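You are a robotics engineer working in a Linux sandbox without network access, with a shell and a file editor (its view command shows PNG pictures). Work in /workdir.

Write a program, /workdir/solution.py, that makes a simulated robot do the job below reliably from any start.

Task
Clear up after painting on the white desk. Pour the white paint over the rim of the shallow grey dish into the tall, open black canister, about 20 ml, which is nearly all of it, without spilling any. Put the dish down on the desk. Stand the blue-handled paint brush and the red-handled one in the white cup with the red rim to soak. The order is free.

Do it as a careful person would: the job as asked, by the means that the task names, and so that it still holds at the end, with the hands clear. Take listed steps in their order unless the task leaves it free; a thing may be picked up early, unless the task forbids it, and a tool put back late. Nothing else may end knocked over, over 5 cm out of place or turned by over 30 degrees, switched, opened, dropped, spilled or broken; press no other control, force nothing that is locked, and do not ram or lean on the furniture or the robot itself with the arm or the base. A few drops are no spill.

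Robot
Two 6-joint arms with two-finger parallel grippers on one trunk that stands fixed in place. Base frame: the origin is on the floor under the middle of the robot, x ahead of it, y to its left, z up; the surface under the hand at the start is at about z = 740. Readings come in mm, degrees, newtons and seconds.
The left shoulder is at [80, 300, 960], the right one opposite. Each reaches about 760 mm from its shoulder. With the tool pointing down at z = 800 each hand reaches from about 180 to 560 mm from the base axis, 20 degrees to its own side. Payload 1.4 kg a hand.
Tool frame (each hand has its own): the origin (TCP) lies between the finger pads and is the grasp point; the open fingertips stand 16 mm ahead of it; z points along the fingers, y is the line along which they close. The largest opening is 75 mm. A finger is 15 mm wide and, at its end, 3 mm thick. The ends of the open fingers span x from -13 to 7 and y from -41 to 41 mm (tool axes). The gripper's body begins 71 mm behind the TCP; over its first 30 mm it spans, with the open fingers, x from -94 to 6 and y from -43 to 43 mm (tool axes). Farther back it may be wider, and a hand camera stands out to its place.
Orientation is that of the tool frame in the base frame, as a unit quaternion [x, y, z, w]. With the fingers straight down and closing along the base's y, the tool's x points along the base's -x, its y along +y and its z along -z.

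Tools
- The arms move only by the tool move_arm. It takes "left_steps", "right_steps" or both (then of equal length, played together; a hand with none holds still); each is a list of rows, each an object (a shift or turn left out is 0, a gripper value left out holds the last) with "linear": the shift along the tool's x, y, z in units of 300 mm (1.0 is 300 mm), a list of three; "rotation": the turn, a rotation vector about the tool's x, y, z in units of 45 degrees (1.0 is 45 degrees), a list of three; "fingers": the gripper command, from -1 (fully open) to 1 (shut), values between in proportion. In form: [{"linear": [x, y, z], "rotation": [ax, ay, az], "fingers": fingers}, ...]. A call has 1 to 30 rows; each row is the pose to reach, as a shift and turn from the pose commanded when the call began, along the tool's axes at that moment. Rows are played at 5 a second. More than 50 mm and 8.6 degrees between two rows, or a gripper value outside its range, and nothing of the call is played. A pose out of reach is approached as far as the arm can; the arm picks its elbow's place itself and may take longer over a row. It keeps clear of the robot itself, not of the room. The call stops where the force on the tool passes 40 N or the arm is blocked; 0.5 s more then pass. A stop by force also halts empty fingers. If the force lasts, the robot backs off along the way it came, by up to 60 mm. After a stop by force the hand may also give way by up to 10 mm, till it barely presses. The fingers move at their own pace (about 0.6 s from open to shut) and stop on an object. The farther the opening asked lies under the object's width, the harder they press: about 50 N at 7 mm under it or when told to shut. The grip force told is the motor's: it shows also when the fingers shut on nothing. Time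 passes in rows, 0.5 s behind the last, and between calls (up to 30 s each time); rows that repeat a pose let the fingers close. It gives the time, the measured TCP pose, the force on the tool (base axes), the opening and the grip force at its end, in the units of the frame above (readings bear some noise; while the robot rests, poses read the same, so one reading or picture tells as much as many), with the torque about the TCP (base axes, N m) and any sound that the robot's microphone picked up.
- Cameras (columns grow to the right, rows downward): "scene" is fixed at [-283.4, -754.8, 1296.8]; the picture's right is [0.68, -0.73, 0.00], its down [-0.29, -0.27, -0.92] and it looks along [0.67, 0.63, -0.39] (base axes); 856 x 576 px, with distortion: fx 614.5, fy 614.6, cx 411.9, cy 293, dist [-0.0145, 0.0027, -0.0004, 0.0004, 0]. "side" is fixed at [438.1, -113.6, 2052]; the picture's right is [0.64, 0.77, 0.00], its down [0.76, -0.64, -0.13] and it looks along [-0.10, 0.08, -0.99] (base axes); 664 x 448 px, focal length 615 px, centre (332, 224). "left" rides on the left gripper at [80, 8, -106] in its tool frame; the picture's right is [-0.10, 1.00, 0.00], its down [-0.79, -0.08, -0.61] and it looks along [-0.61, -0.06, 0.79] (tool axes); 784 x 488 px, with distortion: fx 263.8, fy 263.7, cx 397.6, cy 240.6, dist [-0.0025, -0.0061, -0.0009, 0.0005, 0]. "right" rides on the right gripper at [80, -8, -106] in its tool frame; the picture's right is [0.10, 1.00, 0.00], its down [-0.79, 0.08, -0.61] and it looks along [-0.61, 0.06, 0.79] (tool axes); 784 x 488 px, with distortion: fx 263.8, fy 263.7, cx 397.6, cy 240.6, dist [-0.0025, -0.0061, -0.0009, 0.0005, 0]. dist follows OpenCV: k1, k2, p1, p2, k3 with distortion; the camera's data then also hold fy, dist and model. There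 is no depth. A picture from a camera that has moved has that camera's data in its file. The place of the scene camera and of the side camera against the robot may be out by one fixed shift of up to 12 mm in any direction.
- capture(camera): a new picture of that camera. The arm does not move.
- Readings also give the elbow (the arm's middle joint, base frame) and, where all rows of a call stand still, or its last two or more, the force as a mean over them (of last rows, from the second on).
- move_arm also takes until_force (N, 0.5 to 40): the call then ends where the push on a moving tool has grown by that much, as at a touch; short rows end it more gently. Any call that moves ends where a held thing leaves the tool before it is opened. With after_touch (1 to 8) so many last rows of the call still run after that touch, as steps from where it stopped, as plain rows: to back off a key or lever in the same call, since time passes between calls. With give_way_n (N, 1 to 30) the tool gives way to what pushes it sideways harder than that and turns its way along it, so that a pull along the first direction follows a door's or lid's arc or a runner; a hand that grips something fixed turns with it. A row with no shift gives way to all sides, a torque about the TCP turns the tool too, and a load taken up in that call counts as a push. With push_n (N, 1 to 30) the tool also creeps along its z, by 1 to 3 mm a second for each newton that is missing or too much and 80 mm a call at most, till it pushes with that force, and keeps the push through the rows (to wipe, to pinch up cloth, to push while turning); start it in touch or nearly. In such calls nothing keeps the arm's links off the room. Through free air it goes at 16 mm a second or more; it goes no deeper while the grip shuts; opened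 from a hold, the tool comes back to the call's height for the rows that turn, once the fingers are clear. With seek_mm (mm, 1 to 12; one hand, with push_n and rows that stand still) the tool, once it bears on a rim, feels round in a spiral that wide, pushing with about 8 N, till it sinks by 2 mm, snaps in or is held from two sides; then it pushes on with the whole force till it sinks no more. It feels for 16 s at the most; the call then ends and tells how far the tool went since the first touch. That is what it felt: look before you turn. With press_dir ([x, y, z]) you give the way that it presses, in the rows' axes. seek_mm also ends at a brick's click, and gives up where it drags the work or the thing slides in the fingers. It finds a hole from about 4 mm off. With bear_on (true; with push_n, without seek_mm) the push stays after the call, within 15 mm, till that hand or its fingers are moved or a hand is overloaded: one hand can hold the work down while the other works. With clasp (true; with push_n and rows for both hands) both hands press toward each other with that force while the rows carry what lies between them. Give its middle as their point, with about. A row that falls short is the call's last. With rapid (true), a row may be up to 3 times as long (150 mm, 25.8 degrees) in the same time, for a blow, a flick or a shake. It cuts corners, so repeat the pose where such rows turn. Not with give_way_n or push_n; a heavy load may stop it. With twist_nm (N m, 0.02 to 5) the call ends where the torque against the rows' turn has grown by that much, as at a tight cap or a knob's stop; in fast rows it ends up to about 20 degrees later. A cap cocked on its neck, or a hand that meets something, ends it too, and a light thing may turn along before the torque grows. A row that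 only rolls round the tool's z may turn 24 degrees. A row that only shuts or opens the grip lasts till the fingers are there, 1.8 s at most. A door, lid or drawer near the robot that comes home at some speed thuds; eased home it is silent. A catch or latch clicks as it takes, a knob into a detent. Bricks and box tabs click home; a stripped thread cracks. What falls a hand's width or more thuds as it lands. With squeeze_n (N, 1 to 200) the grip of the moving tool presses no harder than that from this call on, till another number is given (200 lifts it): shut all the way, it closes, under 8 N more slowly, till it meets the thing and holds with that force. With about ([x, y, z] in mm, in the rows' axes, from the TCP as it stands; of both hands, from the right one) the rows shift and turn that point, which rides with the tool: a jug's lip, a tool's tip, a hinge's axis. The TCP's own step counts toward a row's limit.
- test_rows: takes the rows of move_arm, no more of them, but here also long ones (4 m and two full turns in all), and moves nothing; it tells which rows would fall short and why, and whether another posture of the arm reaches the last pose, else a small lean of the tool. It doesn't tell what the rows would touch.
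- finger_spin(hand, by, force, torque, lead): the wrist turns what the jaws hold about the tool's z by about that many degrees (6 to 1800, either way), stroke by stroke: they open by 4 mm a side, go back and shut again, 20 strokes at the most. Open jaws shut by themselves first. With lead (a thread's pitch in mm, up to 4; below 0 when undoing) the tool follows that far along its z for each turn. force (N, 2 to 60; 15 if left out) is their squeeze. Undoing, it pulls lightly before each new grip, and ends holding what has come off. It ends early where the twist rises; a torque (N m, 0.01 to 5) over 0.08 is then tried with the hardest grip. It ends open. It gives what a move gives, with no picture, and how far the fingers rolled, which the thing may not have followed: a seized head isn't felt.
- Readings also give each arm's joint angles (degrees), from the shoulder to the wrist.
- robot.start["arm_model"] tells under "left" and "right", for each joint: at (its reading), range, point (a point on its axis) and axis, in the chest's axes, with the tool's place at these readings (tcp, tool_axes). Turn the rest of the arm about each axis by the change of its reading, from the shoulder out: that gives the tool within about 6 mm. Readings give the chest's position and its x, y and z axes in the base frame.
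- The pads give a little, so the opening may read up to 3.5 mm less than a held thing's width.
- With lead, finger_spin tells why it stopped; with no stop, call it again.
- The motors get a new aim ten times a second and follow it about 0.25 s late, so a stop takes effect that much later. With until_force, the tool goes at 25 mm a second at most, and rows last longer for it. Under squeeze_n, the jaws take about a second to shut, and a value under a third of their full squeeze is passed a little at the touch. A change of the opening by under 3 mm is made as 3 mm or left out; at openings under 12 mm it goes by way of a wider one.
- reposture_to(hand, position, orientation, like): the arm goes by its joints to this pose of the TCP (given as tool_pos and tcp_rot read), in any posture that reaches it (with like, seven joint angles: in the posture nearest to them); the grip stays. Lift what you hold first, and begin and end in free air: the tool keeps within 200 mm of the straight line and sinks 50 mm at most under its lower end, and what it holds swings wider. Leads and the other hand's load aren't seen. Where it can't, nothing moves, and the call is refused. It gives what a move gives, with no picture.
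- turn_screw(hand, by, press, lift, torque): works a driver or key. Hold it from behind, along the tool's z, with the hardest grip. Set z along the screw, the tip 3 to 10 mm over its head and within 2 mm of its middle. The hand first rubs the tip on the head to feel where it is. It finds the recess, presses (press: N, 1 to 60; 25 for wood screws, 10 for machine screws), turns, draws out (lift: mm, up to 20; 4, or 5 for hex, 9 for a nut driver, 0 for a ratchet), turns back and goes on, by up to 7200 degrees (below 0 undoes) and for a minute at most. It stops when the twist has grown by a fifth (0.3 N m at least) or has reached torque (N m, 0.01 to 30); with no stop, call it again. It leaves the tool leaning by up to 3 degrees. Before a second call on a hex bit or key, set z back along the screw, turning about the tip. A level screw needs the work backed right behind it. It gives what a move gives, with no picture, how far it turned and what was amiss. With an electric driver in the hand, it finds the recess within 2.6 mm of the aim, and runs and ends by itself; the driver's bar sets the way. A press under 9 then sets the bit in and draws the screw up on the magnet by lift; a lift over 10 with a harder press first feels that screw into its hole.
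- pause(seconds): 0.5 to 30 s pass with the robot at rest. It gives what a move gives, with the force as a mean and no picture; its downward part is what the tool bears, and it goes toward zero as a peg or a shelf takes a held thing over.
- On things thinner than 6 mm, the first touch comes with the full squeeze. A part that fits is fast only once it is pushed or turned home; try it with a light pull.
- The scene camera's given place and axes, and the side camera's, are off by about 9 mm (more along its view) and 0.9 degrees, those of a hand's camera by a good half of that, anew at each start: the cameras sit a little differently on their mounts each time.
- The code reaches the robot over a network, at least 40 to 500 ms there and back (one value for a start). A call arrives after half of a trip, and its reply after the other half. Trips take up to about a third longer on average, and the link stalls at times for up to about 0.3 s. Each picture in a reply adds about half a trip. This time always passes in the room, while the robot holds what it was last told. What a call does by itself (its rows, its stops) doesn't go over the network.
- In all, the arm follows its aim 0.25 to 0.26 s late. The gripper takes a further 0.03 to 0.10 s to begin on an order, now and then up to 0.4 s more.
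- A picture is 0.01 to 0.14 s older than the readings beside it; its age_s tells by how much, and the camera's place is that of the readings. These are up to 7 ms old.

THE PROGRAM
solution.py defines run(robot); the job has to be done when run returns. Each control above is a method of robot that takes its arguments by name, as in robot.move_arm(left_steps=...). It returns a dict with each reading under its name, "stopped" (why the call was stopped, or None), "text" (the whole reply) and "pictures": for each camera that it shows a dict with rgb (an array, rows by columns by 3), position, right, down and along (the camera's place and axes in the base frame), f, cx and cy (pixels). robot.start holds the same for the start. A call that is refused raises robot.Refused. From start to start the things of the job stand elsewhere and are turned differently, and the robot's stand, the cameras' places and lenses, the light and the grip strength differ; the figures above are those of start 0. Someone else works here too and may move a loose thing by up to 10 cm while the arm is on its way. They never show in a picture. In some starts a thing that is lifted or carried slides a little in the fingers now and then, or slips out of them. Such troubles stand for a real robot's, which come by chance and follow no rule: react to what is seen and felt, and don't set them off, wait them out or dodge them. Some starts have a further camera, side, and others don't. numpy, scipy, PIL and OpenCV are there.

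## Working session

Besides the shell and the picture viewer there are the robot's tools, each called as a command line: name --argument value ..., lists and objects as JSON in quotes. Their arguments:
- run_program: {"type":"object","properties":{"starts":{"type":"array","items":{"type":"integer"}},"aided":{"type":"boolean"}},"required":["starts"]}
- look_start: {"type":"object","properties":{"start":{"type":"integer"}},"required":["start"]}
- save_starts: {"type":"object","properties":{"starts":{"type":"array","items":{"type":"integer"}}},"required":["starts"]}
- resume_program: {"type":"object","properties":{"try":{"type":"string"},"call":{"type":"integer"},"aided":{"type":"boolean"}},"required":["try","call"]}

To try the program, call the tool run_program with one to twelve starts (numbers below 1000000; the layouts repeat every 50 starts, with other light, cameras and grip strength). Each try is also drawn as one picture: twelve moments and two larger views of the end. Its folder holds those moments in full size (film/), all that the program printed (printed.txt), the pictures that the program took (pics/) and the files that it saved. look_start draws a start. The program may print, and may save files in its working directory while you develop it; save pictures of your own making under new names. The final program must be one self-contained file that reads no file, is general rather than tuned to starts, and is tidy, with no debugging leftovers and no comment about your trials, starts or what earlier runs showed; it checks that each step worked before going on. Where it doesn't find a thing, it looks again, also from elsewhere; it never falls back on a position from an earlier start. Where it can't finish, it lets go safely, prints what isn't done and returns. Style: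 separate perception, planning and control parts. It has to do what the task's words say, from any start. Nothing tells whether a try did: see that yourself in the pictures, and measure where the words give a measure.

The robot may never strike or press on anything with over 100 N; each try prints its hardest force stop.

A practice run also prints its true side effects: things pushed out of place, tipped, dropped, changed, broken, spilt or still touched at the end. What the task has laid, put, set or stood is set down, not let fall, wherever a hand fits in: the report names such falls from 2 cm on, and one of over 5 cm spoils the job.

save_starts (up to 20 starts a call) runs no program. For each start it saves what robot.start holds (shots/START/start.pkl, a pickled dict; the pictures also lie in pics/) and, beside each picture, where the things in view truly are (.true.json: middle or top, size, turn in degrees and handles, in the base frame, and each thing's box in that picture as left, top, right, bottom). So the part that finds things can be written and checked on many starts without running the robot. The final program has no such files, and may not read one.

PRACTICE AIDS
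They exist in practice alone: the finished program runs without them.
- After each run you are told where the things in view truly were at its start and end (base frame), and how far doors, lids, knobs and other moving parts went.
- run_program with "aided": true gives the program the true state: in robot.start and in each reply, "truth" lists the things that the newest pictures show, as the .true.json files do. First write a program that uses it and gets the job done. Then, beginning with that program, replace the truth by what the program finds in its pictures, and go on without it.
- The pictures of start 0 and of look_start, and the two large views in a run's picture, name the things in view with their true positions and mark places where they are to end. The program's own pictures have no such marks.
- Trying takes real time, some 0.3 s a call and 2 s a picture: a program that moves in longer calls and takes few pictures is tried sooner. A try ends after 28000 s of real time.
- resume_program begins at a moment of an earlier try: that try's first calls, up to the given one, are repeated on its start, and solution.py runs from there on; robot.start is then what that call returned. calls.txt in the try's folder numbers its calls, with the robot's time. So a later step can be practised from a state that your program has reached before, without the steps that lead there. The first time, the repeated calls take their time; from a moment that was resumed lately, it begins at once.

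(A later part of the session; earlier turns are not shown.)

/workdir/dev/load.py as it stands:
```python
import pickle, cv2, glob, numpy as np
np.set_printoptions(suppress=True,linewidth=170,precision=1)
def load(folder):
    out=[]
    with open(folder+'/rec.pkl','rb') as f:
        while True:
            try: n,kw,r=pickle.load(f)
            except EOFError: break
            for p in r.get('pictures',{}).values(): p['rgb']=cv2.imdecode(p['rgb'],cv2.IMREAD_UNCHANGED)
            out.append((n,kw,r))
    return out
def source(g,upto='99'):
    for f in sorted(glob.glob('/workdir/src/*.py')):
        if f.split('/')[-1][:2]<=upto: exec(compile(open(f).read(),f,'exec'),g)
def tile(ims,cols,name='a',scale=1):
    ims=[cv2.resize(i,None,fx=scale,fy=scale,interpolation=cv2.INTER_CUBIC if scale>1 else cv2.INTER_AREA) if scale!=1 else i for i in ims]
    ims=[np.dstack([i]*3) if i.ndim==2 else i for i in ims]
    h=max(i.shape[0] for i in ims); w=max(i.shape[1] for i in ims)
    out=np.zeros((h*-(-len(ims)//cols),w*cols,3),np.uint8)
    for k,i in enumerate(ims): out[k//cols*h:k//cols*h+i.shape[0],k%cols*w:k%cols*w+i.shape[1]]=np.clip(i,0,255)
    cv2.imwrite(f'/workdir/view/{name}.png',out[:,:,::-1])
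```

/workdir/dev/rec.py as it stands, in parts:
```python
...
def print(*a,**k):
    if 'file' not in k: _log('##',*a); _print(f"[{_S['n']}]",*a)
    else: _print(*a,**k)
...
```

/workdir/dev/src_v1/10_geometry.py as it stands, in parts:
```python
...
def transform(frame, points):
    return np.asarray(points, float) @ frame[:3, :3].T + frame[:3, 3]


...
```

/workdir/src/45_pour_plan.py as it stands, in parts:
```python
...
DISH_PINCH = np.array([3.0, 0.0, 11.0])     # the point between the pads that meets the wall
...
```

run_program --starts '[12,49,40,72]'

```text
start 12: the program ran to its end; ended at 335 s after 166 calls; force stops 0; side effects: none; picture: runs/021_start12/film.png
truly, at the start (base frame, mm): mixing dish middle [491.0, 10.0, 748.0], turned 93.0 degrees; canister middle [545.0, 193.0, 820.0], turned 94.0 degrees; white hobby desk top [510.0, -50.0, 740.0], turned -180.0 degrees; paint brush middle [451.0, -269.0, 743.0], turned 180.0 degrees; rinsing cup middle [612.0, 59.0, 783.0], turned 78.0 degrees; paint brush middle [531.0, -289.0, 743.0], turned -180.0 degrees; paper sheet middle [450.0, 408.0, 862.0], its own corners [[631.0, 425.0, 862.0], [374.0, 573.0, 861.0], [269.0, 391.0, 859.0], [526.0, 244.0, 851.0]], 100% lying open; canister lid middle [430.0, 220.0, 751.0], turned -180.0 degrees; shoe box lid middle [504.0, 424.0, 861.0], turned to -0.0 degrees (shut 0.0, open 125.0); shoe box middle [504.0, 424.0, 799.0], turned -180.0 degrees; bag clip middle [587.0, -440.0, 749.0], turned 165.0 degrees; bag clip jaw middle [585.0, -452.0, 749.0], turned to -0.0 degrees (shut 0.0, open 32.0); glue cap middle [656.0, -200.0, 928.0], turned -162.0 degrees; glue bottle middle [656.0, -200.0, 826.0], turned -162.0 degrees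; soda bottle middle [545.0, -565.0, 852.0], turned -165.0 degrees; lid middle [545.0, -565.0, 959.0], turned -165.0 degrees
truly, at the end (base frame, mm): mixing dish middle [491.0, 6.0, 748.0], turned 98.0 degrees; canister middle [545.0, 193.0, 820.0], turned 94.0 degrees; white hobby desk top [510.0, -50.0, 740.0], turned -180.0 degrees; paint brush middle [635.0, 69.0, 817.0], turned -99.0 degrees; rinsing cup middle [612.0, 59.0, 783.0], turned 78.0 degrees; paint brush middle [639.0, 55.0, 821.0], turned 157.0 degrees; paper sheet middle [450.0, 408.0, 862.0], its own corners [[631.0, 425.0, 862.0], [374.0, 573.0, 861.0], [269.0, 391.0, 859.0], [526.0, 244.0, 851.0]], 100% lying open; shoe box lid middle [504.0, 424.0, 861.0], turned to -0.0 degrees (shut 0.0, open 125.0); canister lid middle [430.0, 220.0, 751.0], turned -180.0 degrees; shoe box middle [504.0, 424.0, 799.0], turned -180.0 degrees; lid middle [545.0, -565.0, 959.0], turned -165.0 degrees; glue cap middle [656.0, -200.0, 928.0], turned -162.0 degrees; soda bottle middle [545.0, -565.0, 852.0], turned -165.0 degrees; bag clip middle [587.0, -440.0, 749.0], turned 165.0 degrees; bag clip jaw middle [585.0, -452.0, 749.0], turned to -0.0 degrees (shut 0.0, open 32.0); glue bottle middle [656.0, -200.0, 826.0], turned -162.0 degrees
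truly, parts that move: shoe box lid turns from 0 (shut) to 125 (open) degrees: -0 at the start, -0 to -0 on the way, -0 at the end; bag clip jaw turns from 0 (shut) to 32 (open) degrees: -0 at the start, -0 to -0 on the way, -0 at the end
calls 166 t 334.6 cpu 26

start 49: the program ran to its end; ended at 346 s after 167 calls; force stops 0; side effects: none; picture: runs/021_start49/film.png
truly, at the start (base frame, mm): mixing dish middle [536.0, 11.0, 748.0], turned 169.0 degrees; canister middle [705.0, 112.0, 820.0], turned 99.0 degrees; white hobby desk top [560.0, -50.0, 740.0], turned -180.0 degrees; paint brush middle [501.0, -269.0, 743.0], turned 180.0 degrees; rinsing cup middle [704.0, -75.0, 783.0], turned -22.0 degrees; paint brush middle [581.0, -289.0, 743.0], turned -180.0 degrees; paper sheet middle [500.0, 408.0, 862.0], its own corners [[681.0, 425.0, 862.0], [424.0, 573.0, 861.0], [319.0, 391.0, 859.0], [576.0, 244.0, 851.0]], 100% lying open; canister lid middle [480.0, 220.0, 751.0], turned -180.0 degrees; shoe box lid middle [554.0, 424.0, 861.0], turned to -0.0 degrees (shut 0.0, open 125.0); shoe box middle [554.0, 424.0, 799.0], turned -180.0 degrees; bag clip middle [637.0, -440.0, 749.0], turned 165.0 degrees; bag clip jaw middle [635.0, -452.0, 749.0], turned to -0.0 degrees (shut 0.0, open 32.0); glue cap middle [706.0, -200.0, 928.0], turned -162.0 degrees; soda bottle middle [595.0, -565.0, 852.0], turned -165.0 degrees; glue bottle middle [706.0, -200.0, 826.0], turned -162.0 degrees; lid middle [595.0, -565.0, 959.0], turned -165.0 degrees
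truly, at the end (base frame, mm): mixing dish middle [536.0, 9.0, 748.0], turned 165.0 degrees; canister middle [705.0, 112.0, 820.0], turned 99.0 degrees; white hobby desk top [560.0, -50.0, 740.0], turned -180.0 degrees; paint brush middle [728.0, -70.0, 817.0], turned 104.0 degrees; rinsing cup middle [704.0, -75.0, 783.0], turned -22.0 degrees; paint brush middle [726.0, -63.0, 817.0], turned 133.0 degrees; paper sheet middle [500.0, 408.0, 862.0], its own corners [[681.0, 425.0, 862.0], [424.0, 573.0, 861.0], [319.0, 391.0, 859.0], [576.0, 244.0, 851.0]], 100% lying open; shoe box lid middle [554.0, 424.0, 861.0], turned to -0.0 degrees (shut 0.0, open 125.0); canister lid middle [480.0, 220.0, 751.0], turned -180.0 degrees; shoe box middle [554.0, 424.0, 799.0], turned -180.0 degrees; lid middle [595.0, -565.0, 959.0], turned -165.0 degrees; soda bottle middle [595.0, -565.0, 852.0], turned -165.0 degrees; glue cap middle [706.0, -200.0, 928.0], turned -162.0 degrees; bag clip middle [637.0, -440.0, 749.0], turned 165.0 degrees; bag clip jaw middle [635.0, -452.0, 749.0], turned to -0.0 degrees (shut 0.0, open 32.0); glue bottle middle [706.0, -200.0, 826.0], turned -162.0 degrees
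truly, parts that move: shoe box lid turns from 0 (shut) to 125 (open) degrees: -0 at the start, -0 to -0 on the way, -0 at the end; bag clip jaw turns from 0 (shut) to 32 (open) degrees: -0 at the start, -0 to -0 on the way, -0 at the end
calls 167 t 345.8 cpu 25

start 40: the program ran to its end; ended at 347 s after 179 calls; force stops 0; side effects: none; picture: runs/021_start40/film.png
truly, at the start (base frame, mm): mixing dish middle [558.0, 34.0, 748.0], turned -79.0 degrees; canister middle [534.0, 159.0, 820.0], turned 0.0 degrees; white hobby desk top [610.0, 0.0, 740.0], turned -180.0 degrees; paint brush middle [551.0, -219.0, 743.0], turned 180.0 degrees; rinsing cup middle [734.0, 46.0, 783.0], turned 105.0 degrees; paint brush middle [631.0, -239.0, 743.0], turned -180.0 degrees; canister lid middle [530.0, 270.0, 751.0], turned -180.0 degrees; paper sheet middle [550.0, 458.0, 862.0], its own corners [[731.0, 475.0, 862.0], [474.0, 623.0, 861.0], [369.0, 441.0, 859.0], [626.0, 294.0, 851.0]], 100% lying open; shoe box lid middle [604.0, 474.0, 861.0], turned to -0.0 degrees (shut 0.0, open 125.0); shoe box middle [604.0, 474.0, 799.0], turned -180.0 degrees; soda bottle middle [645.0, -515.0, 852.0], turned -165.0 degrees; bag clip middle [687.0, -390.0, 749.0], turned 165.0 degrees; bag clip jaw middle [685.0, -402.0, 749.0], turned to -0.0 degrees (shut 0.0, open 32.0); lid middle [645.0, -515.0, 959.0], turned -165.0 degrees; glue cap middle [756.0, -150.0, 928.0], turned -162.0 degrees; glue bottle middle [756.0, -150.0, 826.0], turned -162.0 degrees
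truly, at the end (base frame, mm): mixing dish middle [559.0, 34.0, 748.0], turned -82.0 degrees; canister middle [534.0, 159.0, 820.0], turned 0.0 degrees; white hobby desk top [610.0, 0.0, 740.0], turned -180.0 degrees; paint brush middle [720.0, 66.0, 817.0], turned -177.0 degrees; rinsing cup middle [734.0, 46.0, 783.0], turned 105.0 degrees; paint brush middle [744.0, 23.0, 817.0], turned 179.0 degrees; paper sheet middle [550.0, 458.0, 862.0], its own corners [[731.0, 475.0, 862.0], [474.0, 623.0, 861.0], [369.0, 441.0, 859.0], [626.0, 294.0, 851.0]], 100% lying open; canister lid middle [530.0, 270.0, 751.0], turned -180.0 degrees; shoe box lid middle [604.0, 474.0, 861.0], turned to -0.0 degrees (shut 0.0, open 125.0); lid middle [645.0, -515.0, 959.0], turned -165.0 degrees; shoe box middle [604.0, 474.0, 799.0], turned -180.0 degrees; soda bottle middle [645.0, -515.0, 852.0], turned -165.0 degrees; bag clip jaw middle [685.0, -402.0, 749.0], turned to -0.0 degrees (shut 0.0, open 32.0); bag clip middle [687.0, -390.0, 749.0], turned 165.0 degrees
truly, parts that move: shoe box lid turns from 0 (shut) to 125 (open) degrees: -0 at the start, -0 to -0 on the way, -0 at the end; bag clip jaw turns from 0 (shut) to 32 (open) degrees: -0 at the start, -0 to -0 on the way, -0 at the end
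calls 179 t 346.6 cpu 25

start 72: the program ran to its end; ended at 338 s after 160 calls; force stops 0; side effects: none; picture: runs/021_start72/film.png
truly, at the start (base frame, mm): mixing dish middle [428.0, 55.0, 748.0], turned -166.0 degrees; canister middle [568.0, 37.0, 820.0], turned 104.0 degrees; white hobby desk top [510.0, -50.0, 740.0], turned -180.0 degrees; paint brush middle [451.0, -269.0, 743.0], turned 180.0 degrees; rinsing cup middle [601.0, -107.0, 783.0], turned 99.0 degrees; paint brush middle [531.0, -289.0, 743.0], turned -180.0 degrees; paper sheet middle [450.0, 408.0, 862.0], its own corners [[631.0, 425.0, 862.0], [374.0, 573.0, 861.0], [269.0, 391.0, 859.0], [526.0, 244.0, 851.0]], 100% lying open; canister lid middle [430.0, 220.0, 751.0], turned -180.0 degrees; shoe box lid middle [504.0, 424.0, 861.0], turned to -0.0 degrees (shut 0.0, open 125.0); shoe box middle [504.0, 424.0, 799.0], turned -180.0 degrees; bag clip middle [587.0, -440.0, 749.0], turned 165.0 degrees; bag clip jaw middle [585.0, -452.0, 749.0], turned to -0.0 degrees (shut 0.0, open 32.0); glue cap middle [656.0, -200.0, 928.0], turned -162.0 degrees; glue bottle middle [656.0, -200.0, 826.0], turned -162.0 degrees; soda bottle middle [545.0, -565.0, 852.0], turned -165.0 degrees; lid middle [545.0, -565.0, 959.0], turned -165.0 degrees
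truly, at the end (base frame, mm): mixing dish middle [427.0, 54.0, 748.0], turned -169.0 degrees; canister middle [568.0, 37.0, 820.0], turned 104.0 degrees; white hobby desk top [510.0, -50.0, 740.0], turned -180.0 degrees; paint brush middle [624.0, -97.0, 817.0], turned 65.0 degrees; rinsing cup middle [601.0, -107.0, 783.0], turned 99.0 degrees; paint brush middle [626.0, -106.0, 817.0], turned 124.0 degrees; paper sheet middle [450.0, 408.0, 862.0], its own corners [[631.0, 425.0, 862.0], [374.0, 573.0, 861.0], [269.0, 391.0, 859.0], [526.0, 244.0, 851.0]], 100% lying open; shoe box lid middle [504.0, 424.0, 861.0], turned to -0.0 degrees (shut 0.0, open 125.0); canister lid middle [430.0, 220.0, 751.0], turned -180.0 degrees; shoe box middle [504.0, 424.0, 799.0], turned -180.0 degrees; lid middle [545.0, -565.0, 959.0], turned -165.0 degrees; glue cap middle [656.0, -200.0, 928.0], turned -162.0 degrees; soda bottle middle [545.0, -565.0, 852.0], turned -165.0 degrees; bag clip middle [587.0, -440.0, 749.0], turned 165.0 degrees; bag clip jaw middle [585.0, -452.0, 749.0], turned to -0.0 degrees (shut 0.0, open 32.0); glue bottle middle [656.0, -200.0, 826.0], turned -162.0 degrees
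truly, parts that move: shoe box lid turns from 0 (shut) to 125 (open) degrees: -0 at the start, -0 to -0 on the way, -0 at the end; bag clip jaw turns from 0 (shut) to 32 (open) degrees: -0 at the start, -0 to -0 on the way, -0 at the end
calls 160 t 338.3 cpu 28
```

View /workdir/runs/021_start40/film.png

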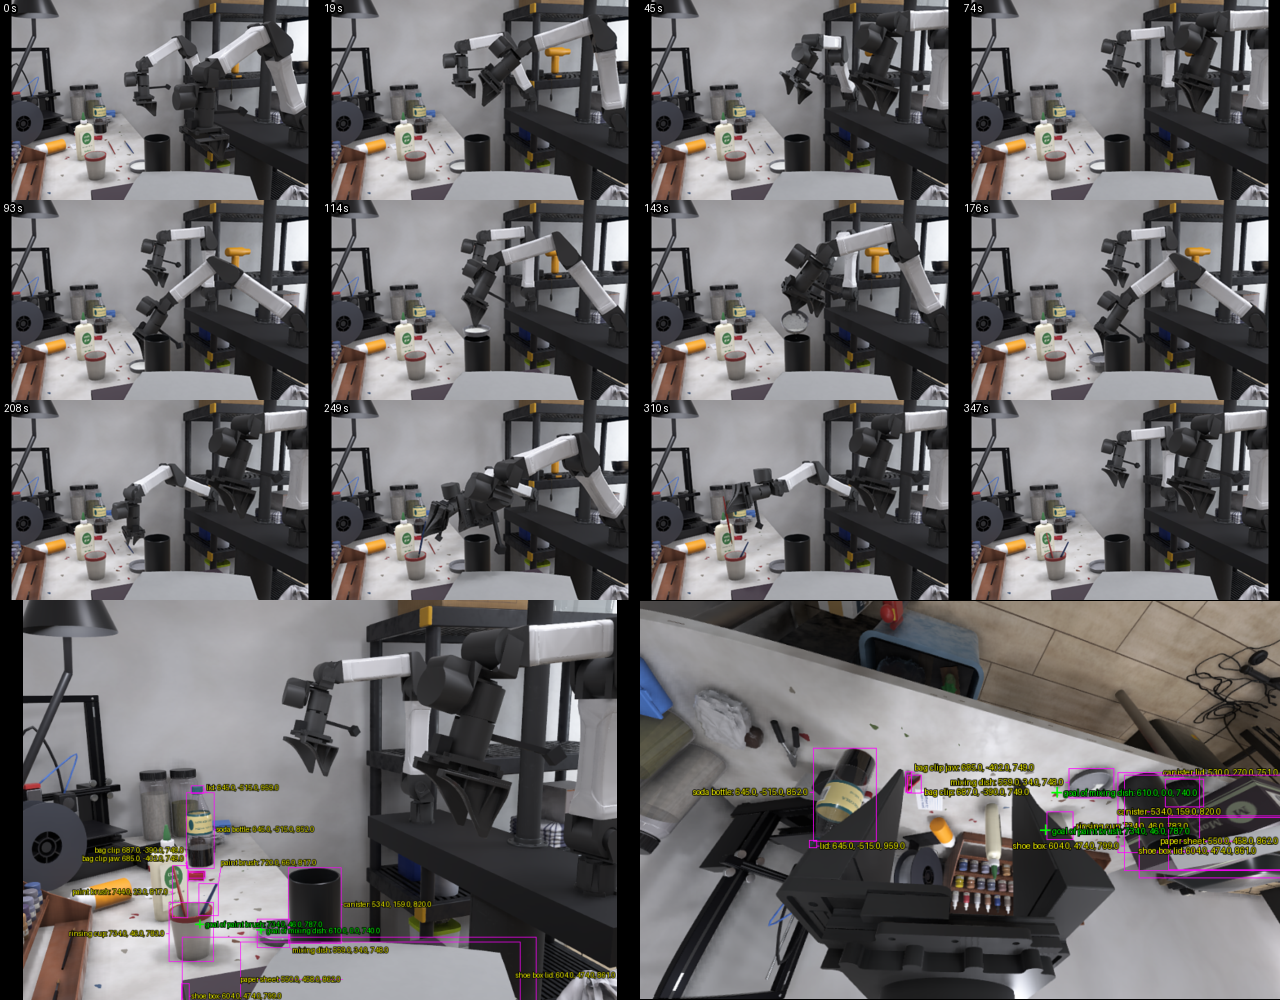

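```bash
cd /workdir/dev; cat > v5.py <<'E'
# compact digest of runs: grip history, paint left, troubles, sounds
import sys,re,glob,pickle,numpy as np
sys.path.insert(0,'/workdir/dev')
from load import *; source(globals(),'45')
for f in sorted(glob.glob(f'/workdir/runs/{sys.argv[1]}*')):
    ev=[]
    with open(f+'/ev.pkl','rb') as h:
        while True:
            try: ev.append(pickle.load(h))
            except EOFError: break
    hs=[None if e[3] is None else round(transform(e[3],DISH_PINCH)[2]) for e in ev if e[0]=='find_held_dish']
    lean=[round(np.degrees(np.arccos(-e[2][1][2,2]))) for e in ev if e[0]=='find_held_dish'][:1]
    pl=[round(e[3],1) for e in ev if e[0]=='paint_left']
    log=open(f+'/log.txt').read().splitlines()
    nones=[re.match(r'\[(\d+)',l).group(1)+':'+' '.join(l.split()[2:4])[5:] for l in log if '-> None' in l and 'lid' not in l]
    print(f.split('/')[-1],'lean',lean,'h',' '.join(map(str,hs)),'left',*pl,'| none:',*nones)
    for l in log:
        if '!!' in l or '##' in l: print('    ',l[:150])
E
python3 v5.py 021; grep -n "canister" ../runs/021_start72/log.txt | cut -c1-120
```

```text
021_start12 lean [32] h 5 5 6 6 5 5 5 6 5 5 6 left 1.0 | none: 41:vessel canister 87:vessel canister 100:vessel cup 102:vessel dish 102:vessel canister 134:vessel dish 134:vessel canister 134:vessel cup 136:vessel dish 136:vessel canister 136:vessel cup
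021_start40 lean [31] h 6 8 9 8 7 6 8 9 8 8 8 left 0.8 | none: 41:vessel canister 92:vessel canister 92:vessel cup 105:vessel cup 107:vessel dish 107:vessel canister 142:vessel dish 142:vessel canister 144:vessel dish 144:vessel canister
021_start49 lean [47] h 6 6 6 6 6 7 6 6 7 7 7 7 left 0.1 | none: 103:vessel canister 105:vessel dish 135:vessel dish 137:vessel dish 137:vessel canister
021_start72 lean [35] h 7 7 7 6 6 7 7 7 8 7 7 left 1.0 | none: 41:vessel cup 84:vessel cup 97:vessel canister 99:vessel dish 99:vessel canister 127:vessel dish 127:vessel canister 129:vessel dish 129:vessel canister 129:vessel cup 155:vessel cup
4:[36 66s] find_vessel canister [P4,P6,P8,P10] -> [570.7  36.9 740. ] (1.3s)
21:[58 119s] find_vessel canister [P58] -> [570.1  35.4 740. ] 
39:[97 202s] find_vessel canister [P97] -> None 
41:[99 207s] find_vessel canister [P99] -> None 
59:[127 268s] find_vessel canister [P127] -> None 
62:[129 270s] find_vessel canister [P129] -> None 
```

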